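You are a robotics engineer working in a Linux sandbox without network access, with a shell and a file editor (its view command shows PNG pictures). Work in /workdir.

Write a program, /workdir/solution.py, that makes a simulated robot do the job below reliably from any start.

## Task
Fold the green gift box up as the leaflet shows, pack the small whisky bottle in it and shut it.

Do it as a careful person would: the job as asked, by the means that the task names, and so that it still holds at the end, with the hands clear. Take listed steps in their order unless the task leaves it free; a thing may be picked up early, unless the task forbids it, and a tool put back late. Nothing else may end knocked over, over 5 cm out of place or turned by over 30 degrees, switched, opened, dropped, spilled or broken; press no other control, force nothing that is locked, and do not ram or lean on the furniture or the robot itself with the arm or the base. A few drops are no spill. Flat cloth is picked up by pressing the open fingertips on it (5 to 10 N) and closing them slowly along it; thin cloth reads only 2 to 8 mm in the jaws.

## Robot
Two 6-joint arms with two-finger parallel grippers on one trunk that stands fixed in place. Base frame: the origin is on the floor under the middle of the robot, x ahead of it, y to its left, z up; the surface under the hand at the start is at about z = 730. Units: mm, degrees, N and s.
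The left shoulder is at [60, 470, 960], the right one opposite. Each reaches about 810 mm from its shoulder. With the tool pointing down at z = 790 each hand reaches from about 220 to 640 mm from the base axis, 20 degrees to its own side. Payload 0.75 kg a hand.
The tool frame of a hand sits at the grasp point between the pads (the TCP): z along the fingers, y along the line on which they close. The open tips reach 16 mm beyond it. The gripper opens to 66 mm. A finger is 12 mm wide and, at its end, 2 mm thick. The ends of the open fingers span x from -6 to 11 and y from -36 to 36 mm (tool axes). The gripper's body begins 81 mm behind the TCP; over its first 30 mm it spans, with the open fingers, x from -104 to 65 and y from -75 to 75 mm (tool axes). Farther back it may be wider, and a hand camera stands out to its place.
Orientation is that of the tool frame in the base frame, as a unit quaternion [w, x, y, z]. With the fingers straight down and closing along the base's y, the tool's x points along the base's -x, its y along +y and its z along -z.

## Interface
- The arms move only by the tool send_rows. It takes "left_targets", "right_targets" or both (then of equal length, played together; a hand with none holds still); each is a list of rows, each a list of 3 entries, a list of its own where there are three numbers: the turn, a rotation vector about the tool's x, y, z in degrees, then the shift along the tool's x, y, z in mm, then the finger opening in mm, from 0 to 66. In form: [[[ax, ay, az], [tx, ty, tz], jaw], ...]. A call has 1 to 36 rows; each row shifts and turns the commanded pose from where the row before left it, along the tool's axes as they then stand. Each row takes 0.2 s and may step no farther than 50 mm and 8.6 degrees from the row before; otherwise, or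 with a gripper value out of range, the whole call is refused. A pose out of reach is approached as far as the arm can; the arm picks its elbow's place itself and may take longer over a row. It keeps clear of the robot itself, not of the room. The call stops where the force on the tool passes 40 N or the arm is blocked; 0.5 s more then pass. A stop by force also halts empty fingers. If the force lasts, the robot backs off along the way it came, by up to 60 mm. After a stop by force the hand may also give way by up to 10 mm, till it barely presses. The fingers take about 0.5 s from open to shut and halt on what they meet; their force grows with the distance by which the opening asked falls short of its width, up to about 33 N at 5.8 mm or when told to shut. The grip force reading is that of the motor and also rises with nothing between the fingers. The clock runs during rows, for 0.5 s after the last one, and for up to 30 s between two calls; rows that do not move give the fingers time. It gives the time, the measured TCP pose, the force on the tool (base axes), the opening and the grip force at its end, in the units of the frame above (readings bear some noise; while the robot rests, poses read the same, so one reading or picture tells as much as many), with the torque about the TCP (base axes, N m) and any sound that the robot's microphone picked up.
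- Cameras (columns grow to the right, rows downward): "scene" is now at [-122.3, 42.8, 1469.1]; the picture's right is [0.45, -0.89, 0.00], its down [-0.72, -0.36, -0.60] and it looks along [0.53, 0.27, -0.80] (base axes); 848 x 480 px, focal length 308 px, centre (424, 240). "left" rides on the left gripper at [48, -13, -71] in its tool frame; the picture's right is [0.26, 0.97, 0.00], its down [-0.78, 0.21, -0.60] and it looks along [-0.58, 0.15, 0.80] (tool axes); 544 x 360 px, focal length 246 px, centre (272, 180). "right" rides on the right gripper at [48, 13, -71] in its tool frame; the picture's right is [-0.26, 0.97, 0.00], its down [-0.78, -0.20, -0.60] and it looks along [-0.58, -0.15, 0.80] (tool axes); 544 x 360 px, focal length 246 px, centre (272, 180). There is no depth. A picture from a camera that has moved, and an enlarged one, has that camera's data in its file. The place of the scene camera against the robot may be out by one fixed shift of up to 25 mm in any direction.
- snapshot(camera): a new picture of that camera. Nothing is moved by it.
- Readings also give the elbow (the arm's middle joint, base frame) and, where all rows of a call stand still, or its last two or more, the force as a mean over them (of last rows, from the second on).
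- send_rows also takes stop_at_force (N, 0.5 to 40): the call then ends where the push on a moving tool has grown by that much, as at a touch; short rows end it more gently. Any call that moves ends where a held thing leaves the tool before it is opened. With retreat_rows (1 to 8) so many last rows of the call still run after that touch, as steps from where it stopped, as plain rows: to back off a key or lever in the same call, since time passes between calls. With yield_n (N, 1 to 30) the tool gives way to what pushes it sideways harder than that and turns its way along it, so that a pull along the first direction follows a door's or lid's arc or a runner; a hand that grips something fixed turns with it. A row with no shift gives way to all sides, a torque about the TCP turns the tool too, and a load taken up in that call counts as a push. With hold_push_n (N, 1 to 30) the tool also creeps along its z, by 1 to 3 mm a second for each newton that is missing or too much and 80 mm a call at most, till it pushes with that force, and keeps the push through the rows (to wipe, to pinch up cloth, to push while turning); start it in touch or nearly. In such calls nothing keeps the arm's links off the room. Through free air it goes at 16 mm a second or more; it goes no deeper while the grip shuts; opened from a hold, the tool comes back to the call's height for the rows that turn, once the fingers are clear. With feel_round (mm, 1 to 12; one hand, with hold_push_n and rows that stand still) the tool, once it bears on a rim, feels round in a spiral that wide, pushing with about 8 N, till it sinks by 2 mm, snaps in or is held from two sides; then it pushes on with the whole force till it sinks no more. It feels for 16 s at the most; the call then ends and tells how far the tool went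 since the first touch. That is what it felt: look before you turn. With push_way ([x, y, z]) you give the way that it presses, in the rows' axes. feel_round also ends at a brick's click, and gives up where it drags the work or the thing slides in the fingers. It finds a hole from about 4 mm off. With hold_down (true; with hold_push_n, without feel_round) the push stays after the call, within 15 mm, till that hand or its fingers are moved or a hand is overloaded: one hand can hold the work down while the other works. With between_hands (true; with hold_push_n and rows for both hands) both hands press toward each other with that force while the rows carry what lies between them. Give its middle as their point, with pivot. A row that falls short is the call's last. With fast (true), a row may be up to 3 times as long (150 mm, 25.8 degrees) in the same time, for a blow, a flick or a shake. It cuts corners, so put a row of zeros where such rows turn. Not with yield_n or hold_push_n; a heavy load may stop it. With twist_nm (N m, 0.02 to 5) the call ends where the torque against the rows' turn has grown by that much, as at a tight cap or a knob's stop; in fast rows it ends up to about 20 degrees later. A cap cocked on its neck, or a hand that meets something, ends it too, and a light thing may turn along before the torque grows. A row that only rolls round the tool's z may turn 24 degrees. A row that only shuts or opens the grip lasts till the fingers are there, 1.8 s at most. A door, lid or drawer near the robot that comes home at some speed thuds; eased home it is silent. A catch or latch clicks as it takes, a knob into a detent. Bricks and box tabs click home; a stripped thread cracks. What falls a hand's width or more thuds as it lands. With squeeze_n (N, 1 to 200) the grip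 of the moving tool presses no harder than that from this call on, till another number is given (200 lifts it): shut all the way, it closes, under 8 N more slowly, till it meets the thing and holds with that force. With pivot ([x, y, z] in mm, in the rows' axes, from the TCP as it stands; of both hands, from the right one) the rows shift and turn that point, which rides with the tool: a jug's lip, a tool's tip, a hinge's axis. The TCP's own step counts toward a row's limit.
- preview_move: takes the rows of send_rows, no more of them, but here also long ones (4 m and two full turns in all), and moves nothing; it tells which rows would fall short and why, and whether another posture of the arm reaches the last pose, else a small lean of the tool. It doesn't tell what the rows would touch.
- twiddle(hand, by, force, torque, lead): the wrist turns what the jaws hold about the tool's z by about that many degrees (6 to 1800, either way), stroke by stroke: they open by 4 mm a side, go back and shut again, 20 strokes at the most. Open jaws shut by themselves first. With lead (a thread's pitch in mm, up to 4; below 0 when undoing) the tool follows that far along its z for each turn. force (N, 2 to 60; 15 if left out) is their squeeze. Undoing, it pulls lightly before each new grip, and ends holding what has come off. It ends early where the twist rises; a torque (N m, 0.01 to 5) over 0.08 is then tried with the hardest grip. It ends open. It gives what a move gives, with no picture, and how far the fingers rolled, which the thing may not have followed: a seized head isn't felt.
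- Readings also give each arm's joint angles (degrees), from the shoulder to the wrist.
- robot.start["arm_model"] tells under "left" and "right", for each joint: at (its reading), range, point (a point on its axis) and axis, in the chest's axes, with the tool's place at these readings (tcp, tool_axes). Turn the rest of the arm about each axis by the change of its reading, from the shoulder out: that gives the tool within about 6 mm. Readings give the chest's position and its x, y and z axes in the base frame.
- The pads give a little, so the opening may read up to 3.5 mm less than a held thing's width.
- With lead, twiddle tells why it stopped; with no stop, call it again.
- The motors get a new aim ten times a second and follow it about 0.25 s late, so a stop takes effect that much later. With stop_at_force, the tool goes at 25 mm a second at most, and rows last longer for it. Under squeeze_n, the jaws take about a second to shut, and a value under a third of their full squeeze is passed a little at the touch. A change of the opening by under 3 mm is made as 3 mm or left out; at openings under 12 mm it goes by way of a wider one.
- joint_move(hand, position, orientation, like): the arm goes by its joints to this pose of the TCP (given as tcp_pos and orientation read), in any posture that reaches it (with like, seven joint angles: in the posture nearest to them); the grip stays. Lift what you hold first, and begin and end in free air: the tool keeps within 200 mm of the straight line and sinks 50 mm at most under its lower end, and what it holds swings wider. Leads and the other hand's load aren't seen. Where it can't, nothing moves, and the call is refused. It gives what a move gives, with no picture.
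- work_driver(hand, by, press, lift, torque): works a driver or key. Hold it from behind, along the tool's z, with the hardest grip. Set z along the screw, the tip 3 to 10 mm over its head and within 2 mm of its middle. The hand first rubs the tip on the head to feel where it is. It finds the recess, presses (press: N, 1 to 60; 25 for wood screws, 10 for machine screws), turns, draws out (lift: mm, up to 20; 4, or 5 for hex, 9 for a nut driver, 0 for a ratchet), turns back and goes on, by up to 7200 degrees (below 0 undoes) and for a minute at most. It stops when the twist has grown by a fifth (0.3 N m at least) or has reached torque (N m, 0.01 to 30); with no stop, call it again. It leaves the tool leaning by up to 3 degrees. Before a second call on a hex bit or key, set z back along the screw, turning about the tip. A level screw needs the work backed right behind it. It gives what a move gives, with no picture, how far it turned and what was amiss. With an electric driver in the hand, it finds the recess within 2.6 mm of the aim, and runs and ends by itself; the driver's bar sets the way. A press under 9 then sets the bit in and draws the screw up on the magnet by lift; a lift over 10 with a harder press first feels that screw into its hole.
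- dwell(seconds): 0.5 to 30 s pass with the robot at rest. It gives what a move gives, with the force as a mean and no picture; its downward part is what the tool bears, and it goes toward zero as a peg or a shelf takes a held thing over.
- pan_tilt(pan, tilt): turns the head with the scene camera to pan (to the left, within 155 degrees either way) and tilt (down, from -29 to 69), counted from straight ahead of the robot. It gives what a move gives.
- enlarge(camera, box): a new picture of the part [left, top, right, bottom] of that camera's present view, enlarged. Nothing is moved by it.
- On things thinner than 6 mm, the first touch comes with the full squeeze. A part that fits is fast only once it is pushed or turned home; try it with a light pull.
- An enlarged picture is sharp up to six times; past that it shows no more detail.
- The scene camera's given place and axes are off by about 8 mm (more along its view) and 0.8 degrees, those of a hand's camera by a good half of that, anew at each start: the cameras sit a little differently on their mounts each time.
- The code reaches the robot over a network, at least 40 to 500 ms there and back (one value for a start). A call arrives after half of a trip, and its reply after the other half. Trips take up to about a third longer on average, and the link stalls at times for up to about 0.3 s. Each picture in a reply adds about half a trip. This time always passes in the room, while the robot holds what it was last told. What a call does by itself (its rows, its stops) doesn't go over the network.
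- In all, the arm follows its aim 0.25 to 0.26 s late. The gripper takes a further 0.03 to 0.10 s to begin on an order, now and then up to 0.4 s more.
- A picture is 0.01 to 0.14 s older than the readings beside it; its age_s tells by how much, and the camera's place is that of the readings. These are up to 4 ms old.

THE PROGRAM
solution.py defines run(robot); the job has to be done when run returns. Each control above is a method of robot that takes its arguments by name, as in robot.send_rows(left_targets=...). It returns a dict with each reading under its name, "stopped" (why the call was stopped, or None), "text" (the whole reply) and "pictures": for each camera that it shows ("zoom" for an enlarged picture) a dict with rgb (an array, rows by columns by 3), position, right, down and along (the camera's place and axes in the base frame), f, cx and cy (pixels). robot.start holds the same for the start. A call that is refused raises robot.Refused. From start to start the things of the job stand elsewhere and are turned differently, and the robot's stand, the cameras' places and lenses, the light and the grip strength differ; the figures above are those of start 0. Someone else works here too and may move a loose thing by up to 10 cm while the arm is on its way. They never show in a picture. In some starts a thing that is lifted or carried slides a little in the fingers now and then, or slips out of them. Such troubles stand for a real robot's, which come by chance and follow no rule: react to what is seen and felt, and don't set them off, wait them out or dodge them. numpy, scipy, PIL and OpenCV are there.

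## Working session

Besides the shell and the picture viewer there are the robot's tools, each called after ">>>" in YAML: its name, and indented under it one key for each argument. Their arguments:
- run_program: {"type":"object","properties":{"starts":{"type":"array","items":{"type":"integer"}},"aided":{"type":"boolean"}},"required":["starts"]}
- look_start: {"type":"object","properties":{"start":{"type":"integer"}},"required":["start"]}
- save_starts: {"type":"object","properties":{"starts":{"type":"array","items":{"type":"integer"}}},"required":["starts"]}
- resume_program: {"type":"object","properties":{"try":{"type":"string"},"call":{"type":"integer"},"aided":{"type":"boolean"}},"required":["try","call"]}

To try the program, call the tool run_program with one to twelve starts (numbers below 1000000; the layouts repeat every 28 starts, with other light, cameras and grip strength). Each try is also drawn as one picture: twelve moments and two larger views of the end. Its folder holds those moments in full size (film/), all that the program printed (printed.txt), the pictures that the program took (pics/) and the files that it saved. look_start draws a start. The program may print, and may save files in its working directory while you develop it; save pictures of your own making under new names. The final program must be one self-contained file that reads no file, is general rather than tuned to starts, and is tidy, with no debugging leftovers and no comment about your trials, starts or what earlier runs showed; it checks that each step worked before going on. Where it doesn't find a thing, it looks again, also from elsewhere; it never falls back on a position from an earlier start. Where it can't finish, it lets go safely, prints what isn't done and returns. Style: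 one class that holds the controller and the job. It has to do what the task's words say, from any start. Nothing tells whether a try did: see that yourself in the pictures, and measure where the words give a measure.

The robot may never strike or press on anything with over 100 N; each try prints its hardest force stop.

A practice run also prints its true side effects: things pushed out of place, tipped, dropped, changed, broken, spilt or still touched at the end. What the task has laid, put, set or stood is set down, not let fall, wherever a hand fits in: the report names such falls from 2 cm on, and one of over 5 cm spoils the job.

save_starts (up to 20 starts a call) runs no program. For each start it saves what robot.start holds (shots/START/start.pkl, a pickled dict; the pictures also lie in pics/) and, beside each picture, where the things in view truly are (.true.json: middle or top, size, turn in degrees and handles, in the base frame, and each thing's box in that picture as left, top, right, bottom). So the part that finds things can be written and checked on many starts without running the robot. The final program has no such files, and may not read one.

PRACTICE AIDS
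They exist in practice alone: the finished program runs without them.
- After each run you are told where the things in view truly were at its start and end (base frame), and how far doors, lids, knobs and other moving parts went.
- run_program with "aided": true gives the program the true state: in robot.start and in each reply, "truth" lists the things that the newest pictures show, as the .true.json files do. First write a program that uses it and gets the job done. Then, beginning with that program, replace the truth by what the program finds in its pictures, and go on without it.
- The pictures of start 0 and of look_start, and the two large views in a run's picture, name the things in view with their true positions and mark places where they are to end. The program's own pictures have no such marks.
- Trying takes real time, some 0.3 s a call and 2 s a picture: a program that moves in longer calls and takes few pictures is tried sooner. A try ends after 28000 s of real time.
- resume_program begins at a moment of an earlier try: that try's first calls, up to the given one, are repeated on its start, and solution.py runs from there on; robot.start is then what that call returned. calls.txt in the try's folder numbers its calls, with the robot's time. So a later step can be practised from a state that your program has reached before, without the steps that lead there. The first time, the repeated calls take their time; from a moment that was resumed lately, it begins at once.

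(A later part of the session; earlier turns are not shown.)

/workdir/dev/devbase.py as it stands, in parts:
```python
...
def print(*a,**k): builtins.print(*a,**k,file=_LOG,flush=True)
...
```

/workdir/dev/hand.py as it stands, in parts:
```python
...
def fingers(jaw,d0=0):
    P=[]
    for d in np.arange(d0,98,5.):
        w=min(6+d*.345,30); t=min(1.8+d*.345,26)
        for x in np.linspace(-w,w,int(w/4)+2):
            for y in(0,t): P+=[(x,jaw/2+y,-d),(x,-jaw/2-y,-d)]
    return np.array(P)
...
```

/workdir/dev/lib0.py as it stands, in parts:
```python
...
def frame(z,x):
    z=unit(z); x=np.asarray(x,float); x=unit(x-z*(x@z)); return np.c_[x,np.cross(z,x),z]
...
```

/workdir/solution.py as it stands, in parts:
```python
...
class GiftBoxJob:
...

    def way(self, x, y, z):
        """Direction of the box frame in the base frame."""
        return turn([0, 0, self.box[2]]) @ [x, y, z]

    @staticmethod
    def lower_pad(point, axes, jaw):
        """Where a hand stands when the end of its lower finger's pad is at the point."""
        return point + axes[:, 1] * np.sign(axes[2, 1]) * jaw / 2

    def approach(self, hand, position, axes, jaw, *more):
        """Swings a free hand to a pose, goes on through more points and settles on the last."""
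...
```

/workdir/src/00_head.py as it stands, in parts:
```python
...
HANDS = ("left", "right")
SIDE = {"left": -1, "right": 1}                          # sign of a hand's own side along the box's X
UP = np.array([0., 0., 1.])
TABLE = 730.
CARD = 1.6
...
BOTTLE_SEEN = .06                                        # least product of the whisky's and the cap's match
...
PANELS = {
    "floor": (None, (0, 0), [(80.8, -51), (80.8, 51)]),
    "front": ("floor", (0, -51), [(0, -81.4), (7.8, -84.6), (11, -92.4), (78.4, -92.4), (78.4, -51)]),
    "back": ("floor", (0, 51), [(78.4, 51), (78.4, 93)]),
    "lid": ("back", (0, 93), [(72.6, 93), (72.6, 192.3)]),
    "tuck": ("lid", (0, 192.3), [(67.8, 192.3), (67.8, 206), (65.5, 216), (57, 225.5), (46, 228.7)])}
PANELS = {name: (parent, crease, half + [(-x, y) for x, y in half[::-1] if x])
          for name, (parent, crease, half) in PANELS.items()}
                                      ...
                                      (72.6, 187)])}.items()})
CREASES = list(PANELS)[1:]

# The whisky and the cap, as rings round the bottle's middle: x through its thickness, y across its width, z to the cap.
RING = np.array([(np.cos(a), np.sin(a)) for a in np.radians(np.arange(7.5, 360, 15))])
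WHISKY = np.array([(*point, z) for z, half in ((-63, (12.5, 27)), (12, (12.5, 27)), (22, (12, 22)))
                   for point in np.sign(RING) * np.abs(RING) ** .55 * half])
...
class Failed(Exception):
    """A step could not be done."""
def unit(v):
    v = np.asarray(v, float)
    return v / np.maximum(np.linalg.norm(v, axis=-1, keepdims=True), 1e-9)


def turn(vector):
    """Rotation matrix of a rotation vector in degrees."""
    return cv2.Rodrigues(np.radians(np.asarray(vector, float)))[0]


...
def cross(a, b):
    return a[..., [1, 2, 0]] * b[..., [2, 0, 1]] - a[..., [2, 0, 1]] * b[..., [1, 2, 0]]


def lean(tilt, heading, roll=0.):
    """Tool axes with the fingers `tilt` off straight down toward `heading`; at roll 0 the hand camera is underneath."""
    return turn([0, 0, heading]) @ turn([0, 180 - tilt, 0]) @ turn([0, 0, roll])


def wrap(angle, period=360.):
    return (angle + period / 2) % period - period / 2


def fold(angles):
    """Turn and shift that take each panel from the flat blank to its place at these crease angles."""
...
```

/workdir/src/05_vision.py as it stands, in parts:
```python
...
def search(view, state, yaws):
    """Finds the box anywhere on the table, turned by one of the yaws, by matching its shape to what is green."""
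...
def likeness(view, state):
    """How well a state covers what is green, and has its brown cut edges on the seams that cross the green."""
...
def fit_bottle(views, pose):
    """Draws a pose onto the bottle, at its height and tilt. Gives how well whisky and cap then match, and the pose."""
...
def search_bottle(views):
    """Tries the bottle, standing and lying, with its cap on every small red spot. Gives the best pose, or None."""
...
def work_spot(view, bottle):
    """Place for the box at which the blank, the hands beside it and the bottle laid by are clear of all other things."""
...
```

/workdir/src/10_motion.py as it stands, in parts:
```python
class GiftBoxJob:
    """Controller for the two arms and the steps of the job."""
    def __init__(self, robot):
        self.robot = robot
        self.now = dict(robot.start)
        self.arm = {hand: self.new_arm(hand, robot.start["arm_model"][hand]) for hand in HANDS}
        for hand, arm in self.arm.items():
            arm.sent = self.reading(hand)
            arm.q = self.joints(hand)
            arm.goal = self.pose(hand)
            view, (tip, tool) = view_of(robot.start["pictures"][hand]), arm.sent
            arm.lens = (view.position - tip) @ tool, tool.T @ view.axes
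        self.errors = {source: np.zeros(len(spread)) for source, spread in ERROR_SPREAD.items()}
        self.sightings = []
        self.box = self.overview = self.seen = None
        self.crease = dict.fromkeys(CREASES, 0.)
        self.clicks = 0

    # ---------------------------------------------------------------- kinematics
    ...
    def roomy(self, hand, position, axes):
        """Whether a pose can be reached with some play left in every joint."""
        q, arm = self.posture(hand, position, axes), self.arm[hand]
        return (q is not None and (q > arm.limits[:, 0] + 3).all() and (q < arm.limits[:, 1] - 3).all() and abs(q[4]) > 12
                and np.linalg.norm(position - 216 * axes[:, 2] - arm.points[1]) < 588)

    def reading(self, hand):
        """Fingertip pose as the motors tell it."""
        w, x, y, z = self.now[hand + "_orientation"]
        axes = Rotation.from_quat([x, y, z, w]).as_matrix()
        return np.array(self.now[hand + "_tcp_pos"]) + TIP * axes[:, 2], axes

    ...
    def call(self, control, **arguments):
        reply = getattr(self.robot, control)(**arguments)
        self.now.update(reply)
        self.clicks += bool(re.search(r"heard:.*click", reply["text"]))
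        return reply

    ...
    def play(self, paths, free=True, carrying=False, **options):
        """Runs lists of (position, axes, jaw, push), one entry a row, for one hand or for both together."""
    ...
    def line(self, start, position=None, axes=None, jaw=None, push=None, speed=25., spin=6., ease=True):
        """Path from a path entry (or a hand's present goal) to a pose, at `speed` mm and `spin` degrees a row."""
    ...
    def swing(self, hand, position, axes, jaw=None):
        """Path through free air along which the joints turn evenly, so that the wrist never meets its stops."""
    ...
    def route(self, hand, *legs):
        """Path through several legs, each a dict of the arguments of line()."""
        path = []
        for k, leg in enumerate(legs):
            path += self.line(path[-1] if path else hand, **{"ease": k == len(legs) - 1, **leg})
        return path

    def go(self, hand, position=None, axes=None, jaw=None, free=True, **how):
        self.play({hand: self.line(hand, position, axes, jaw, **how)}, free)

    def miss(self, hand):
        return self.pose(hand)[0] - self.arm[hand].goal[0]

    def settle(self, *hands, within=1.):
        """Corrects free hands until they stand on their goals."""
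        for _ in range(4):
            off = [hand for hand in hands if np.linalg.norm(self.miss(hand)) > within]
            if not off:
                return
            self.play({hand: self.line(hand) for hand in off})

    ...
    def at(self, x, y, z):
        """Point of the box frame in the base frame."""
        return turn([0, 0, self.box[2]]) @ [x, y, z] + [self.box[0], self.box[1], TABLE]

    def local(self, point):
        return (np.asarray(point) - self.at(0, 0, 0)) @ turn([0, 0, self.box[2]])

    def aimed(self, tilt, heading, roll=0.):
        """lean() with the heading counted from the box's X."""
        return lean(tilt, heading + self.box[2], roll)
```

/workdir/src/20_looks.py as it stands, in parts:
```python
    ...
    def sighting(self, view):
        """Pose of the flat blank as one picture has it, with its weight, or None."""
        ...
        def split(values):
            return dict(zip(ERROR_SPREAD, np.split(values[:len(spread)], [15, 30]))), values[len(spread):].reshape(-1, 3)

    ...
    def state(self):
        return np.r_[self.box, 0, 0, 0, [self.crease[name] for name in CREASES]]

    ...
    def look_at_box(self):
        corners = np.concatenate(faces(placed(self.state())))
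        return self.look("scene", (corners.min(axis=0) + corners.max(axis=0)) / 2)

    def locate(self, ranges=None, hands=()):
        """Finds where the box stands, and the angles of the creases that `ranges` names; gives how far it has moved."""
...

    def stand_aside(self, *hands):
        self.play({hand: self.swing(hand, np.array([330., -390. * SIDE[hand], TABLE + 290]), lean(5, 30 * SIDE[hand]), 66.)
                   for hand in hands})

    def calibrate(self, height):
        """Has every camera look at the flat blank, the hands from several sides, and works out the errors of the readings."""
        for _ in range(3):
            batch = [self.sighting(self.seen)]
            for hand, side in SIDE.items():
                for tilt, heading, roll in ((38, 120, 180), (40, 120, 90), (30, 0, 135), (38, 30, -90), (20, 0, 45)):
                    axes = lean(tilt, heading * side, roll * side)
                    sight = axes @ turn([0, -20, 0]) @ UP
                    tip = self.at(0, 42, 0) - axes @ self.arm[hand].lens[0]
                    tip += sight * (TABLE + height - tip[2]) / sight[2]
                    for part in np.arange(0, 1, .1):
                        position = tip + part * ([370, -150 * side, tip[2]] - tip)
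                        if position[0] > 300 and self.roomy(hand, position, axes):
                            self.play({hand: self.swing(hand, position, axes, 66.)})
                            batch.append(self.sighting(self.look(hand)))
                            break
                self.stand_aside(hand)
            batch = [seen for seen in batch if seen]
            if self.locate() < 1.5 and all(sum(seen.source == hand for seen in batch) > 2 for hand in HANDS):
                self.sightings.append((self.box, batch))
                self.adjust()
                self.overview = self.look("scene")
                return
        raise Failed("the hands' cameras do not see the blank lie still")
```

View /tmp/m.png

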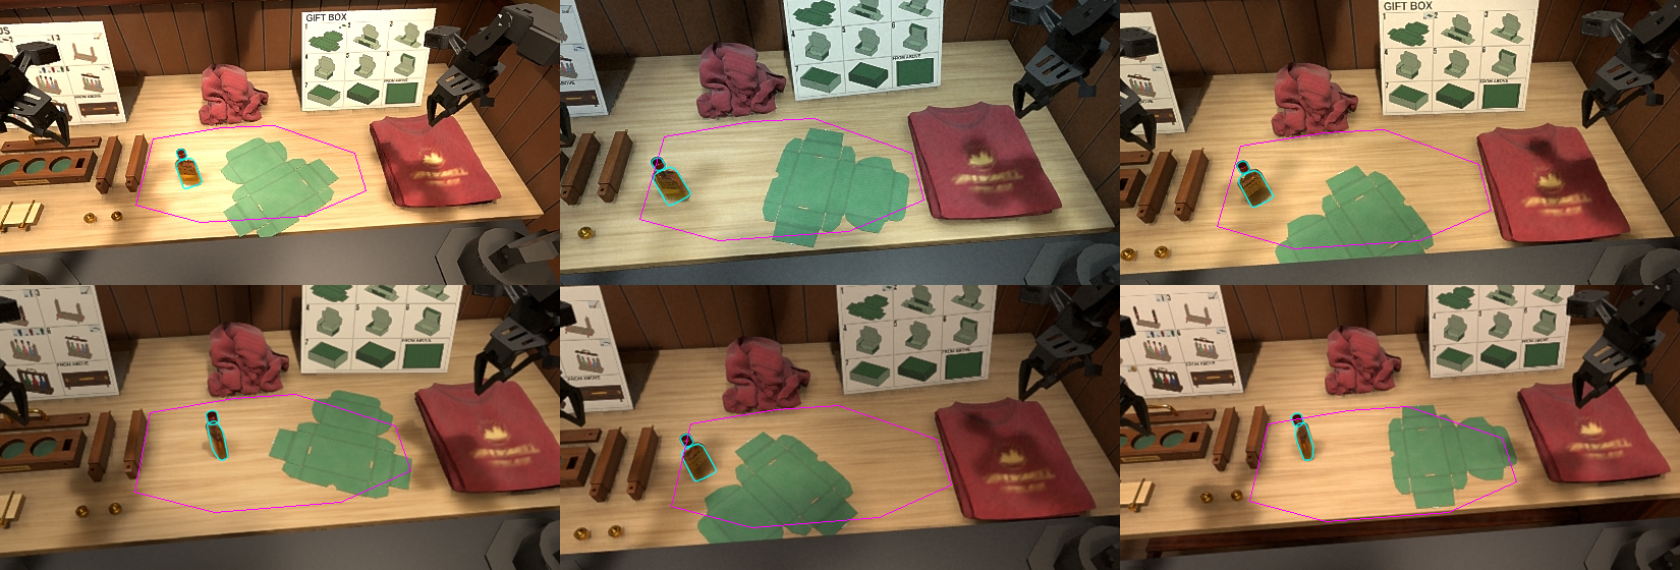

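```bash
cd /workdir && python3 - <<'E'
p='src/10_motion.py'; s=open(p).read()
s=s.replace("self.box = self.overview = self.seen = None","self.box = self.bottle = self.place = self.overview = self.seen = None")
s=s.replace('''    def reading(self, hand):''','''    def within_reach(self, hand, position, axes):
        """The position, drawn toward the middle of the hand's range as far as is needed; None if that does not help."""
        places = np.linspace(position, [370, -150 * SIDE[hand], position[2]], 11)
        return next((place for place in places if place[0] > 300 and self.roomy(hand, place, axes)), None)

    def reading(self, hand):''')
s=s.replace('''    def aimed(self''','''    def way(self, x, y, z):
        """Direction of the box frame in the base frame."""
        return turn([0, 0, self.box[2]]) @ [x, y, z]

    def spot(self, panel, x, y, out, angles):
        """Base-frame place of the flat blank's point (x, y), `out` mm off the panel's outer face, at these angles."""
        rot, shift = fold(angles)[panel]
        return self.at(*(rot @ [x, y, -out] + shift))

    def aimed(self''')
s=s.replace("return turn([0, 0, self.box[2]]) @ [x, y, z] + [self.box[0], self.box[1], TABLE]","return self.way(x, y, z) + [self.box[0], self.box[1], TABLE]")
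open(p,'w').write(s.rstrip('\n')+'\n')

p='src/20_looks.py'; s=open(p).read()
a=s.index("                    for part in np.arange(0, 1, .1):"); b=s.index("                self.stand_aside(hand)")
s=s[:a]+'''                    position = self.within_reach(hand, tip, axes)
                    if position is not None:
                        self.play({hand: self.swing(hand, position, axes, 66.)})
                        batch.append(self.sighting(self.look(hand)))
'''+s[b:]
s=s.replace('''    def stand_aside(self''','''    def check_still(self):
        """Fails if the box no longer stands where it was last found."""
        view = self.look_at_box()
        found = search(view, self.state(), self.box[2] + np.arange(-40, 41, 8))
        if likeness(view, found) > likeness(view, self.state()) + 2000:
            raise Failed("the box has been moved")

    def find_bottle(self):
        """Finds the bottle and makes sure of it from above, with the left hand's camera and the scene camera together."""
        axes = lean(0, -90)
        for source in "scene", "scene", "left", "right":
            guess = search_bottle([self.look(source)])
            for _ in range(3):
                if guess is None:
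                    break
                above = self.within_reach("left", np.r_[guess[:2], TABLE + 195] + 45 * axes[:, 0], axes)
                self.play({"left": self.swing("left", above, axes, 66.)})
                self.bottle = search_bottle([self.look("scene", guess[:3], 170), self.look("left")])
                if self.bottle is not None and np.linalg.norm((self.bottle - guess)[:2]) < 25:
                    return
                guess = self.bottle
            self.stand_aside(*HANDS)
        raise Failed("the bottle is not to be seen")

    def stand_aside(self''')
open(p,'w').write(s.rstrip('\n')+'\n')
E
cat > src/30_hands.py <<'E'

    # ---------------------------------------------------------------- ways of using a hand

    @staticmethod
    def lower_pad(point, axes, jaw):
        """Where a hand stands when the end of its lower finger's pad is at the point."""
        return point + axes[:, 1] * np.sign(axes[2, 1]) * jaw / 2

    def approach(self, hand, position, axes, jaw, *more, watch=False):
        """Swings a free hand to a pose, goes on through more points and settles on the last.

        With `watch`, it first makes sure from that pose that the box is still there."""
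        path = self.swing(hand, position, axes, jaw)
        if watch:
            self.play({hand: path})
            self.check_still()
            path = []
        for k, point in enumerate(more):
            path += self.line(path[-1] if path else hand, point, speed=20., ease=k == len(more) - 1)
        self.play({hand: path})
        self.settle(hand)

    def withdraw(self, hand, *shifts):
        """Takes a hand off the work by these steps along the box's axes, and up to where it waits."""
        if self.arm[hand].push[2] < -4:
            self.go(hand, push=-2 * UP)
        position, axes = self.pose(hand)
        self.arm[hand].goal = position, axes
        steps = position + np.cumsum([self.way(*shift) for shift in shifts], axis=0)
        self.play({hand: self.route(hand, *[dict(position=step, speed=20. if k else 8.) for k, step in enumerate(steps)])},
                  free=False)
        side = -SIDE[hand]
        self.play({hand: self.swing(hand, np.array([370., 250. * side, TABLE + 210]), lean(20, -70 * side))})

    def let_go(self):
        """Frees both hands from whatever they touch and takes them up, each back along its fingers."""
        for hand in HANDS[::-1]:
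            position, axes = self.arm[hand].goal = self.pose(hand)
            if position[2] < TABLE + 190:
                self.play({hand: self.line(hand, jaw=min(self.now[hand + "_grip_width"] + 20, 66.)) + self.line(hand)[:0]},
                          free=False, squeeze_n=200)
                back = self.local(position - 40 * axes[:, 2]) - self.local(position)
                self.withdraw(hand, back + 10 * UP, back / 2 + 50 * UP)

    def hold(self, hand, x, y, axes, jaw=60., force=16., height=CARD, watch=False):
        """Presses the box on the table with both fingertips."""
        over = self.at(x, y, height + 13)
        self.approach(hand, over - 90 * axes[:, 2] + 40 * UP, axes, jaw, over, watch=watch)
        self.go(hand, self.at(x, y, height + 6 * abs(axes[2, 0])), push=[0, 0, -force], speed=4.)

    def check_held(self):
        """Finds the box again once a hand holds it."""
        if self.locate() > 16:
            raise Failed("the box has moved under the hand")

    def bear(self, hand, way, within=.7):
        """Pushes harder or less hard along a direction until a loaded hand stands on its goal."""
        for _ in range(5):
            short = -self.miss(hand) @ way
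            if abs(short) < within:
                return
            self.go(hand, push=self.arm[hand].push + np.clip(.7 * short, -3, 3) * way)

    def set_jaw(self, hand, jaw):
        self.play({hand: self.line(hand, jaw=jaw) * 4}, free=False)

    def pinch(self, hand, grip, axes, *waypoints, watch=False):
        """Comes in by these offsets from the grip, along the box's axes, and shuts the fingers on the card."""
        first, *more = (grip + self.way(*offset) for offset in waypoints)
        self.approach(hand, first, axes, 32., *more, grip, watch=watch)
        self.set_jaw(hand, 0.)

    def release(self, hand, *shifts):
        self.set_jaw(hand, 26.)
        self.withdraw(hand, *shifts)

    def pinch_front(self, hand):
        """Takes the upright front wall between the fingers; gives the hand's place."""
        side, grip = SIDE[hand], self.spot("front", 15 * SIDE[hand], -64, -CARD / 2, self.crease)
        self.pinch(hand, grip, self.aimed(41, 90 + 90 * side), (72 * side, 0, 103), (0, 0, 40), watch=True)
        return grip

    def drag(self, grips, shift, spin=0.):
        """Slides the blank under the fingertips of one hand, or turns it too under those of both."""
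        for hand, grip in grips.items():
            self.hold(hand, *self.local(grip)[:2], lean(35, 55 * SIDE[hand]), jaw=12., force=9.)
        self.check_still()
        middle, paths = np.mean([*grips.values()], axis=0), {}
        parts = np.linspace(0, 1, int(max(np.linalg.norm(shift) / 10, abs(spin) / 5)) + 4)
        for hand in grips:
            position, axes = self.arm[hand].goal
            points = np.array([middle + f * shift + turn([0, 0, f * spin]) @ (position - middle) for f in parts])
            paths[hand] = [(point, axes, 12., 4 * way - 9 * UP) for point, way in zip(points, unit(np.gradient(points, axis=0)))]
            paths[hand] += [paths[hand][-1], (points[-1], axes, 12., -9 * UP)]
        self.play(paths)
        self.box = np.r_[(middle + shift + turn([0, 0, spin]) @ (self.at(0, 0, 0) - middle))[:2], self.box[2] + spin]
        for hand in grips:
            self.withdraw(hand, (0, 0, 40))

    def place_blank(self):
        """One stroke toward the work place: the blank is slid there first and then turned about its middle."""
        middle = self.at(0, 42, 0)
        shift = np.r_[self.place + [42, 0], TABLE] - middle
        if np.linalg.norm(shift) > 45:
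            self.drag({"left" if shift[1] < 0 else "right": middle + [np.clip(330 - middle[0], 0, 80), 0, 0]}, shift)
        else:
            spin = wrap(-90 - self.box[2])
            spin /= max(np.ceil(abs(spin) / 72), 1)
            across = turn([0, 0, -spin / 2]) @ [0, 82, 0]
            self.drag({"left": middle + across, "right": middle - across}, shift, spin)
E
cat > src/35_bottle.py <<'E'

    # ---------------------------------------------------------------- bottle

    def grasp(self, low, high):
        """Shuts the left hand on the bottle."""
        self.set_jaw("left", 0.)
        self.check_grasp(low, high)

    def check_grasp(self, low, high):
        if not low < self.now["left_grip_width"] < high:
            raise Failed("the bottle is not in the hand")

    def lay_bottle(self):
        """Moves the standing bottle into the open by its cap, takes it anew and lowers it over its bottom edge."""
        hand, heading = "left", -115.
        cap, axes = self.bottle[:3] + 49 * UP, lean(0, wrap(self.bottle[3] - heading, 180.) + heading)
        self.approach(hand, cap + 65 * UP, axes, 66., cap)
        self.grasp(18, 28)
        foot, ahead = np.array([440, self.place[1] + 225, TABLE]), lean(90, heading)[:, 2]
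        self.play({hand: self.route(hand, dict(position=cap + 7 * UP, speed=3.),
                                    dict(position=foot + 122 * UP, axes=lean(0, heading), speed=15.),
                                    dict(position=foot + 115 * UP, speed=3.))}, carrying=True)
        self.check_grasp(18, 28)
        self.set_jaw(hand, 50.)

        def lowered(angle, jaw):
            axes = lean(50 - angle, heading)
            cap = foot + 13 * ahead + turn(cross(UP, ahead) * angle) @ (123 * UP - 13 * ahead)
            return cap + 6 * axes[:, 2], axes, jaw, np.zeros(3)

        self.go(hand, *lowered(0, 50.)[:3])
        self.settle(hand, within=1.5)
        self.grasp(18, 28)
        self.play({hand: [lowered(angle, 0.) for angle in np.r_[0:88:4, 88, 90, 90]]}, free=False, carrying=True)
        self.set_jaw(hand, 44.)
        self.go(hand, self.arm[hand].goal[0] + 30 * ahead + 90 * UP, free=False, speed=12.)

    def move_bottle(self, goal, heading, *waypoints):
        """Takes the lying bottle across its width and carries it, low, to above `goal`; gives how it lies in the hand."""
        hand, facing = "left", wrap(self.bottle[3] + 90, 180.) - 90
        grip = np.r_[self.bottle[:2], TABLE + 5] - 14 * lean(90, self.bottle[3])[:, 2]
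        self.approach(hand, grip + 110 * UP, lean(0, facing), 66., grip + 32 * UP)
        self.go(hand, grip, speed=6., free=False)
        self.grasp(52, 61)
        heading += self.bottle[3] - facing
        axes, offset = lean(0, heading + facing - self.bottle[3]), -14 * lean(90, heading)[:, 2] - 10 * UP
        legs = [dict(position=point + offset, axes=axes, speed=15.) for point in (*waypoints, goal)]
        self.play({hand: self.route(hand, dict(position=grip + 12 * UP, speed=4.), *legs)}, carrying=True)
        self.settle(hand)
        self.check_grasp(52, 61)
        self.bottle = np.r_[goal, heading, 90]

    def set_down(self, middle):
        """Lowers the bottle in the hand till its middle is at this point, and lets go."""
        hand = "left"
        end = self.arm[hand].goal[0] + middle - self.bottle[:3]
        self.go(hand, [*end[:2], self.arm[hand].goal[0][2]], speed=4.)
        self.go(hand, end + 7 * UP, speed=7.)
        self.go(hand, end - 2 * UP, speed=3., free=False)
        self.set_jaw(hand, 66.)
        self.bottle[:3] = middle
        self.go(hand, end + 60 * UP, speed=10., free=False)

    def siding(self):
        """Where the bottle lies while the box is folded."""
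        return np.r_[self.place + [170, 228], TABLE + 15]

    def lay_by(self):
        if self.bottle[4] == 0:
            self.lay_bottle()
            self.find_bottle()
        if self.bottle[4]:
            self.move_bottle(self.siding() + 12 * UP, -90)
            self.set_down(self.siding())

    def pack_bottle(self):
        self.find_bottle()
        if not self.bottle[4]:
            raise Failed("the bottle has been stood up")
        self.move_bottle(self.at(0, -2, 71), self.box[2], self.at(-185, 10, 30), self.at(-160, -2, 71))
        self.check_held()
        match, pose = fit_bottle([self.look_at_box()], self.bottle)
        if match > BOTTLE_SEEN:
            self.bottle[:3] += self.way(np.clip((pose - self.bottle)[:3] @ self.way(1, 0, 0), -20, 20), 0, 0)
        self.set_down(self.at(0, -2, 15 + CARD))
        self.withdraw("left", (-30, -10, 50))
E
cat > src/40_walls.py <<'E'

    # ---------------------------------------------------------------- front and back walls

    def pry(self, hand, x, jaw):
        """Lifts the flat front wall's edge by the friction of one finger's pad.

        A stroke that slips over the edge leaves a small gap, which helps the next one."""
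        axes, inward = self.aimed(10, 90, -90), self.way(0, 1, 0)
        edge = self.lower_pad(self.at(x, -92.4, 0), axes, jaw)
        self.approach(hand, edge - 5 * inward + 90 * UP, axes, jaw, edge - 5 * inward + 8 * UP)
        for _ in range(8):
            self.go(hand, edge - 5 * inward + 5 * UP)
            self.settle(hand, within=1.5)
            self.play({hand: self.route(hand, dict(position=edge - 5 * inward, push=-2 * UP, speed=3.),
                                        dict(position=edge, push=4 * inward - 1.2 * UP, speed=1.5),
                                        dict(push=4 * inward - .6 * UP))})
            touch = self.pose(hand)[0]
            for ahead, height, speed in (.6, 10, .5), (4, 20, .7):
                self.go(hand, edge + ahead * inward + height * UP, push=4 * inward, speed=speed, ease=False)
                if (self.pose(hand)[0] - touch) @ inward > ahead + 4:
                    break
            else:
                return
            self.go(hand, edge - 10 * inward + 12 * UP, speed=5., free=False)
        raise Failed("no finger got under the front wall")

    def fold_front(self, peak):
        """Lifts the front wall and bends it well past upright, since the crease springs back by about half."""
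        def place(angle, off=0.):
            axes, jaw = self.aimed(np.interp(angle, [26, 55], [10, 28]), 90, -90), np.interp(angle, [30, 70], [wide, 28])
            point = self.spot("front", x, -51 - np.interp(angle, [26, 50, 70], [41.4, 36, 34]), off, {"front": angle})
            inward, across = turn([-angle, 0, 0])[:, 1:].T
            push = np.interp(angle, [26, 45, 70], [4, 2, 0]) * inward + angle / 55 * across
            return self.lower_pad(point, axes, jaw), axes, jaw, self.way(*push) * (not off)

        hand, x, begin = "right", 30., max(self.crease["front"], 26)
        wide = np.clip(28 + 2 * (378 - self.box[0]), 28, 64)        # a wider jaw keeps the hand off the robot's plate
        self.hold("left", -16, 28, self.aimed(45, 0), jaw=34., force=18.)
        self.check_held()
        if begin < 40:
            self.pry(hand, x, wide)
            begin = 26
        else:
            start, axes, jaw, _ = place(begin, 10)
            self.approach(hand, start + 90 * UP, axes, jaw, start)
        self.play({hand: [place(angle) for angle in np.r_[begin:60:2, max(begin, 60):peak:5, peak]]})
        self.bear(hand, -UP)
        self.play({hand: [place(angle, .1) for angle in np.linspace(peak, 75, 10)]}, free=False)
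        self.crease.update({"front": 90, "left front ear": -37, "right front ear": -37})
        self.withdraw(hand, (0, -12, 15), (0, 0, 80))
        self.withdraw("left", (-15, 0, 40), (-15, 0, 40))

    def lift_back(self):
        """Lifts the lid by a wing, close to the back wall, until that wall stays half up."""
        hand, jaw = "right", 34.
        axes = self.aimed(52, 170, 90)
        down = self.pinch_front("left")
        self.go("left", down + 45 * UP, speed=6.)
        start, under = (self.lower_pad(self.at(x, 108, 3), axes, jaw) for x in (112, 74))
        self.approach(hand, start + self.way(30, 0, 100), axes, jaw, start + 10 * UP, start)
        self.go(hand, under, speed=5., free=False)
        self.go("left", down, speed=6.)
        self.set_jaw("left", 24.)
        self.go("left", [*down[:2], TABLE + 3.5], push=-18 * UP, speed=3.)
        path = []
        for angle in range(15, 96, 5):
            axes = self.aimed(55, np.interp(angle, [10, 95], [170, 188]), 100 - angle)
            point = self.spot("back", 74, 106, np.interp(angle, [15, 80], [8, 0]), {"back": angle})
            path.append((point + axes[:, 1] * jaw / 2, axes, jaw, np.zeros(3)))
        self.play({hand: path}, free=False)
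        self.play({hand: path[-2:3:-2]}, free=False)
        self.crease["back"] = 42
        self.withdraw(hand, (35, 0, 14), (40, 0, 60))
        self.withdraw("left", (-15, 0, 40), (-15, 0, 40))

    def bend_back(self, peak):
        """Pushes the back wall over to `peak` with the shut fingers."""
        def place(angle, off=0.):
            tilt, heading, x, y, out = (np.interp(angle, [45, 90, 125, 160], values) for values in (
                (56, 48, 40, 30), (186, 208, 208, 205), (72, 62, 45, 35), (101, 91, 87, 87), (12, 3, 3, 3)))
            push = self.way(*turn([angle, 0, 0])[:, 2]) * np.interp(angle, [60, 120, 160], [0, 2, 6]) * (not off)
            return self.spot("back", x, y, out + off, {"back": angle}), self.aimed(tilt, heading), 0., push

        hand, begin = "right", self.crease["back"]
        self.hold("left", -147, 0, self.aimed(45, 0), force=15., watch=True)
        self.check_held()
        start, axes = place(begin, 10)[:2]
        self.approach(hand, start + self.way(75, 10, 90), axes, 0., start + self.way(45, 5, 16), start)
        self.play({hand: [place(angle) for angle in np.linspace(begin, peak, int(peak - begin) // 5)]}, free=False)
        self.bear(hand, self.way(*turn([peak, 0, 0])[:, 2]))
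        self.play({hand: [place(angle, 1) for angle in np.linspace(peak, 75, 12)]}, free=False)
        self.crease.update({"back": 90, "left back ear": -15, "right back ear": -15})
        self.withdraw(hand, (35, 20, 25), (40, 0, 60))
        self.withdraw("left", (0, 0, 40))
E
cat > src/50_sides.py <<'E'

    # ---------------------------------------------------------------- ears and side walls

    def fold_flap(self, hand, crease, outward, inward, axes, sweep, gap):
        """Sweeps a flap round its crease with one finger and pinches it toward the panel it hangs on till `gap` is left.

        `sweep` lists that finger's places along `outward` (the flat flap) and `inward` (the way it folds)."""
        def place(out, ahead, jaw=None):
            jaw = jaw or max(ahead + 9, 14.)
            return dict(position=crease + out * outward + (ahead - jaw / 2) * inward, jaw=jaw)

        start = place(*sweep[0])["position"]
        self.approach(hand, start - 70 * axes[:, 2] + 50 * UP, axes, 14., start - 35 * axes[:, 2] + 10 * UP, start)
        self.play({hand: self.route(hand, *[dict(place(*point), speed=7.) for point in sweep[1:]])}, free=False)
        self.settle(hand)
        out, ahead = sweep[-1]
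        self.play({hand: self.route(hand, *[place(out, ahead + f * (gap - .8 - ahead), (ahead + 9) * (1 - f) + f * gap)
                                            for f in (.25, .5, .75, 1, 1, 1)])}, free=False)
        self.play({hand: self.route(hand, dict(place(out, ahead), speed=4.), dict(place(22, ahead), speed=8.))}, free=False)

    def fold_ears(self, hand, holder, gap):
        """Folds in the ears on one side. The finger follows each ear's end, which would else jam on it."""
        side = SIDE[hand]
        sweep = [(22, -42), (26, -32), (33, -18), (36, -5), (33, 8), (28, 19), (17, 29), (0, 33), (-20, 32)]
        self.hold(holder, -147 * side, 0, self.aimed(28, 90 - 90 * side), jaw=66., watch=True)
        for wall, end in ("front", -1), ("back", 1):
            if self.crease[f"{hand} {wall} ear"] < SQUARE[0]:
                self.check_held()
                crease = self.spot(wall, side * 78.4, end * 67.2, 0, self.crease) - self.way(0, end * CARD / 2, 0)
                self.fold_flap(hand, crease, self.way(side, 0, 0), self.way(0, -end, 0), self.aimed(54, 90 + 90 * side),
                               sweep, gap)
                self.crease[f"{hand} {wall} ear"] = 87
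                self.withdraw(hand, (side * 28, 0, 50), (side * 10, 0, 20))
        self.withdraw(holder, (-side * 10, 0, 40))

    def roll_side(self, hand, holder):
        """Raises a side flap with one finger and rolls it in over the ears, while the other finger backs the outer wall."""
        def place(x, z, tilt=0., jaw=0., push=0.):
            """Path entry with the inner finger's tip at (x, z); as it comes upright, the hand leans away from the lid."""
            axes = turn(self.way(0, side * tilt, 0)) @ self.aimed(np.interp(tilt, [6, 21, 45], [30, 17, 3]), 90)
            across = self.way(side * np.cos(np.radians(tilt)), 0, -np.sin(np.radians(tilt)))
            return self.at(side * x, -5, z) + across * jaw / 2, axes, jaw, push * UP

        def raising(angle):
            flap, back = (np.array([np.cos(a), np.sin(a)]) for a in np.radians([angle, max(angle, 61)]))
            return place(*[80.8, .8] + 87.8 * flap - np.interp(angle, [17, 60], [24, 16]) * back + back[::-1] * [3, -3], 48)

        side, outer = SIDE[hand], self.crease[f"{hand} outer"]
        down = self.pinch_front(holder)
        if self.crease[f"{hand} top"] + self.crease[f"{hand} inner"] < 45 or outer < 25:
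            lift = 44 if outer < 25 else 0
            self.go(holder, down + lift * UP, speed=6.)
            begin = max(outer - 15, 17)
            under, axes = raising(begin)[:2]
            self.approach(hand, under + self.way(side * 65, 0, 100), axes, 0., under + self.way(side * 16, 0, 3))
            self.go(hand, under, speed=6., free=False)
            path = [raising(angle) for angle in np.arange(begin, 91, 6)] + [place(75, 73, 48, 14), place(66, 69, 48, 26)]
        else:                                                       # the flap is curled already and has sprung back
            start, axes, jaw, _ = place(88, 64, 45, 50)
            self.approach(hand, start + self.way(side * 45, 0, 80), axes, jaw, start)
            path = [place(78, 65, 45, 47), place(67, 65, 45, 42)]
        self.go(holder, down, push=-3 * UP, speed=6.)
        self.play({hand: path + [place(*entry) for entry in (
            (57, 62, 45, 37), (54, 58, 39, 38), (52, 54, 33, 38), (50, 49.5, 27, 37), (49, 45, 21, 36, -1),
            (49, 40.5, 16, 35, -2), (49.5, 36, 12, 34, -2), (50.5, 32, 9, 33, -3), (51, 28, 6, 33, -3), (52, 23, 3, 32, -3),
            (54, 18, 0, 31, -3), (56, 14, 0, 29, -3), (58, 12, 0, 27, -3), (59, 12, 0, 26, -3))]})
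        self.bear(hand, -UP, within=2.)
        self.crease.update({f"{hand} {name}": 90 for name in ("outer", "top", "inner")})
        clicks = self.clicks
        for _ in range(4):                                          # pinch the double wall, then push its tab into the slot
            self.play({hand: [place(x, 12) for x in (74, 76, 78, 78, 78)]}, free=False)
            self.play({hand: [place(78, z, 0, 0, push) for z, push in ((12, 0), (12, 0), (11, -3), (9, -6), (8, -9), (7, -9))]},
                      squeeze_n=6)
            self.play({hand: [place(78, 8)] * 3 + [place(62, 12, 0, 24)] * 3}, free=False, squeeze_n=200)
            if self.clicks > clicks:
                self.latched.add(hand)
                break
        self.withdraw(hand, (0, -23, 40), (side * 50, -10, 30))
        self.release(holder, (-side * 10, 0, 40), (-side * 30, 0, 40))
E
cat > src/60_lid.py <<'E'

    # ---------------------------------------------------------------- lid

    def on_lid(self, x, along, out, angle):
        """Point `along` mm from the lid's crease and `out` mm off its outer face."""
        return self.spot("lid", x, 93 + along, out, {"back": self.crease["back"], "lid": angle})

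    def fold_wing(self, hand, holder, gap):
        """Folds a wing in while the other hand holds the lid upright and presses the box on the table through it."""
        side, upright = SIDE[hand], 90 - self.crease["back"]
        grip, axes = self.on_lid(side * 28, 86, -CARD / 2, self.crease["lid"]), self.aimed(35, 90 - side * 90)
        self.pinch(holder, grip, axes, (-side * 55, 0, 78), watch=True)
        self.go(holder, self.on_lid(side * 28, 86, -CARD / 2, upright), push=-12 * UP, speed=5.)
        self.crease["lid"] = upright
        self.check_held()
        sweep = [(23, -12), (23, -1), (22, 5), (19, 11), (14, 17), (7, 21), (-2, 22), (-14, 20)]
        self.fold_flap(hand, self.on_lid(side * 72.6, 58, -CARD / 2, upright), self.way(side, 0, 0), self.way(0, -1, 0),
                       self.aimed(62, 90 + 90 * side), sweep, gap)
        self.crease[f"{hand} wing"] = 87
        self.withdraw(hand, (side * 25, 0, 8), (side * 40, 0, 30))
        self.go(holder, push=-UP)
        self.release(holder, (-side * 20, 0, 30), (-side * 40, 0, 45))

    def fold_tuck(self, peak, back):
        """Takes the tuck flap by its edge, bends it forward to `peak` and the lid back, so that the bottle can go in."""
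        def place(lid, tuck, force=0.):
            point = self.spot("tuck", 28, 218, -CARD / 2, {"back": self.crease["back"], "lid": lid, "tuck": tuck})
            axes = turn(self.way(lid + tuck, 0, 0)) @ self.aimed(np.interp(lid + tuck, [0, 28], [27, 5]), 180)
            return point, axes, 0., force * unit(self.at(28, 51, 20) - point)

        hand, begin = "right", (self.crease["lid"], self.crease["tuck"], 0)
        self.pinch("left", self.at(-78.4, -8, 26), self.aimed(48, 90), (-30, -50, 75), (0, -20, 35), watch=True)
        self.check_held()
        grip, axes = place(*begin)[:2]
        self.pinch(hand, grip, axes, self.local(grip - 60 * axes[:, 2]) - self.local(grip))
        stages = [(begin[0] + 4, 22, 1), (-15, 60, 2.5), (-45, peak - 10, 3.5), (back, peak, 3.5)]
        stages = [begin] + [stage for stage in stages if stage[1] > begin[1] + 8]
        self.play({hand: [place(*entry) for a, b in zip(stages, stages[1:]) for entry in np.linspace(a, b, 7)[1:]]}, free=False)
        rest = .47 * back, .54 * peak, 0
        self.play({hand: [place(*entry) for entry in np.linspace(stages[-1], rest, 9)[1:]]}, free=False)
        self.crease.update(lid=rest[0], tuck=rest[1])
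        self.release(hand, (3, -10, 22), (20, -25, 30))
        self.release("left", (0, -20, 35), (-40, -30, 40))

    def shut_lid(self):
        """Swings the lid down under one finger while the other steers the tuck flap in behind the front wall."""
        def swinging(lid, off=0.):
            """Path entry with the rear finger behind the lid's top."""
            axes = self.aimed(np.interp(lid, [-15, 45], [28, 0]), 180)
            tip = self.on_lid(0, 99.3, 1 + off, lid) + self.way(*turn([max(lid, 0), 0, 0]) @ [0, 0, -13])
            return tip + self.way(0, -28, 0), axes, 56., np.zeros(3)

        def steering(lid, tuck, force=0., off=0.):
            """Path entry with one fingertip on the lid and the other on the tuck flap."""
            angles = {"back": self.crease["back"], "lid": lid, "tuck": tuck}
            upper, lower = self.on_lid(0, 78, 1, lid), self.spot("tuck", 0, 213, 1.5 + off, angles)
            across = self.local(upper) - self.local(lower)
            axes = turn(self.way(np.degrees(np.arctan2(across[2], across[1])), 0, 0)) @ self.aimed(0, 180)
            push = self.way(*fold(angles)["tuck"][0][:, 2]) * force - np.interp(lid, [57, 70], [2, 4.5]) * UP
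            return (upper + lower) / 2, axes, np.linalg.norm(across) - 1.5, push

        hand, rest = "right", self.crease["tuck"]
        start, axes, jaw, _ = swinging(self.crease["lid"], 8)
        self.approach(hand, start - 80 * axes[:, 2], axes, jaw, start, watch=True)
        self.play({hand: [swinging(lid) for lid in np.linspace(self.crease["lid"], 54, 16)]}, free=False)
        self.crease["lid"] = 56
        self.check_held()
        self.hold("left", -6, 59, self.aimed(36, -28, 180), jaw=0., force=10., height=0.)
        path = self.line(hand, *steering(57, rest, 0, 4)[:3], speed=6., ease=False)
        path += [steering(*entry) for entry in np.linspace((58, rest, 0), (61, 112, 3), 12)]
        path += [steering(lid, np.interp(lid, [68, 78], [112, 104]), 3) for lid in range(63, 79, 2)]
        self.play({hand: path}, free=False)
        self.bear(hand, -UP, within=2.)
        _, axes, jaw, push = self.line(hand, push=self.arm[hand].push)[-1]
        tilt, path = np.degrees(np.arccos(-axes[2, 2])), []
        for f, lid in zip(np.r_[np.linspace(.1, 1, 10), 1, 1, 1, 1], np.r_[np.linspace(77, 83, 10), 86, 89, 91, 92]):
            across = turn([tilt * (1 - f), 0, 0])                   # the front finger rolls off as the rear one presses home
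            position = self.on_lid(0, 78 + 8 * f, 1, lid) - self.way(*across[:, 1]) * (jaw + 10 * f) / 2
            path.append((position, turn(self.way(tilt * (1 - f), 0, 0)) @ self.aimed(0, 180), jaw + 10 * f,
                         push * max(1 - 2 * f, 0) + min(2 * f, 1) * (push[2] - (lid - 77) / 5) * UP))
        self.play({hand: path}, free=False)
        self.crease.update(lid=90, tuck=90)
        self.withdraw(hand, (0, -8, 35), (0, -20, 40))
        self.withdraw("left", (-12, 15, 25), (-30, 10, 50))
E
cat > src/70_job.py <<'E'

    # ---------------------------------------------------------------- the job

    def ensure(self, what, step, look, done, tries=4):
        """Repeats a step, which is told the number of the attempt, until a look afterwards shows it done."""
        for attempt in range(tries):
            if done():
                break
            try:
                step(attempt)
            except (Failed, self.robot.Refused) as trouble:
                print(f"{what}: {trouble}")
                self.let_go()
            look()
        if not done():
            raise Failed(f"{what} did not come right")

    def bring(self, wanted, step, also=(), hands=(), tries=4):
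        """Repeats a step until the creases in `wanted` rest within their ranges; those in `also` are measured with them."""
        ranges = {name: SWEEP[name.split()[-1]] for name in (*wanted, *also)}
        self.ensure(" and ".join(wanted), step, lambda: self.locate(ranges, hands),
                    lambda: all(low <= self.crease[name] <= high for name, (low, high) in wanted.items()), tries)

    def prepare(self):
        """Measures the robot, lays the bottle by and slides the blank to where both hands can work on it."""
        self.call("pan_tilt", pan=-5, tilt=55)
        self.stand_aside(*HANDS)
        self.locate()
        self.calibrate(190)
        self.find_bottle()
        self.place = work_spot(self.overview, self.bottle)
        self.ensure("laying the bottle by", lambda _: self.lay_by(), self.find_bottle,
                    lambda: self.bottle[4] and np.linalg.norm(self.bottle[:3] - self.siding()) < 20)
        self.stand_aside("left")
        self.locate()
        self.ensure("placing the blank", lambda _: self.place_blank(), self.locate,
                    lambda: np.linalg.norm(self.box[:2] - self.place) < 7 and abs(wrap(self.box[2] + 90)) < 4, 9)
        self.stand_aside(*HANDS)
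        self.locate()
        self.calibrate(110)

    def raise_walls(self):
        self.bring({"front": SQUARE}, lambda n: self.fold_front(162 + 3 * n), ["left front ear", "right front ear"])
        self.bring({"back": (28, 110)}, lambda _: self.lift_back(), ["lid", "front"])
        self.bring({"back": SQUARE}, lambda n: self.bend_back(160 + 3 * n), ["lid", "front", "left back ear", "right back ear"])

    def fold_all_ears(self):
        for hand, holder in HANDS[::-1], HANDS:
            self.bring({f"{hand} {wall} ear": SQUARE for wall in ("front", "back")},
                       lambda n: self.fold_ears(hand, holder, 10. - 2 * n), ["front", "back"])

    def roll_sides(self):
        for hand, holder in HANDS[::-1], HANDS:
            names = [f"{hand} {name}" for name in ("outer", "top", "inner")]
            self.ensure(f"the {hand} side wall", lambda _: self.roll_side(hand, holder),
                        lambda: self.locate({name: SWEEP[name.split()[-1]] for name in names}),
                        lambda: hand in self.latched and self.crease[names[0]] > 78)
            self.crease.update(dict.fromkeys(names + [f"{hand} front ear", f"{hand} back ear", "front", "back"], 90))

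    def fold_lid_flaps(self):
        self.locate({"lid": SWEEP["lid"]}, HANDS)
        for hand, holder in HANDS[::-1], HANDS:
            self.bring({f"{hand} wing": SQUARE}, lambda n: self.fold_wing(hand, holder, 9. - 2 * n), ["lid"], HANDS)
        self.bring({"lid": (-55, -22), "tuck": (42, 80)}, lambda n: self.fold_tuck(106 + 4 * n, -70), hands=HANDS)

    def pack(self):
        def look():
            self.locate()
            match, self.bottle = fit_bottle([self.seen], np.r_[self.at(0, 0, 15 + CARD), self.bottle[3], 90])
            self.packed = match > BOTTLE_SEEN and (np.abs(self.local(self.bottle[:3])[:2]) < [9, 22]).all()

        self.ensure("packing the bottle", lambda _: self.pack_bottle(), look, lambda: self.packed)

    def shut(self):
        self.bring({"lid": (85, 100)}, lambda _: self.shut_lid(), ["tuck"], HANDS)

    def run(self):
        steps = {"make room": self.prepare, "raise the front and back walls": self.raise_walls,
                 "fold the ears in": self.fold_all_ears, "roll the side walls in": self.roll_sides,
                 "fold the wings and the tuck flap": self.fold_lid_flaps, "pack the bottle": self.pack, "shut the lid": self.shut}
        try:
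            for name in list(steps):
                steps[name]()
                del steps[name]
            print("The box is folded, packed and shut.")
        except (Failed, self.robot.Refused) as trouble:
            print(f"Stopped: {trouble}. Not done: {', '.join(steps)}.")
            self.let_go()
E
cat > src/99_run.py <<'E'


def run(robot):
    GiftBoxJob(robot).run()
E
python3 - <<'E'
p='/workdir/src/00_head.py'; s=open(p).read()
s=s.replace('''CREASES = list(PANELS)[1:]
''','''CREASES = list(PANELS)[1:]
SQUARE = (80, 104)                                       # a crease that rests between these angles counts as folded
SWEEP = {"front": (0, 120), "back": (0, 120), "ear": (-60, 110), "outer": (0, 100), "top": (0, 100), "inner": (0, 100),
         "wing": (-20, 110), "lid": (-60, 95), "tuck": (-10, 110)}
''')
open(p,'w').write(s)
p='/workdir/src/10_motion.py'; s=open(p).read()
s=s.replace("        self.clicks = 0\n","        self.clicks, self.latched, self.packed = 0, set(), False\n")
open(p,'w').write(s)
p='/workdir/src/30_hands.py'; s=open(p).read()
s=s.replace(" + self.line(hand)[:0]},"," * 3},")
open(p,'w').write(s)
E
```

```text
(no output)
```

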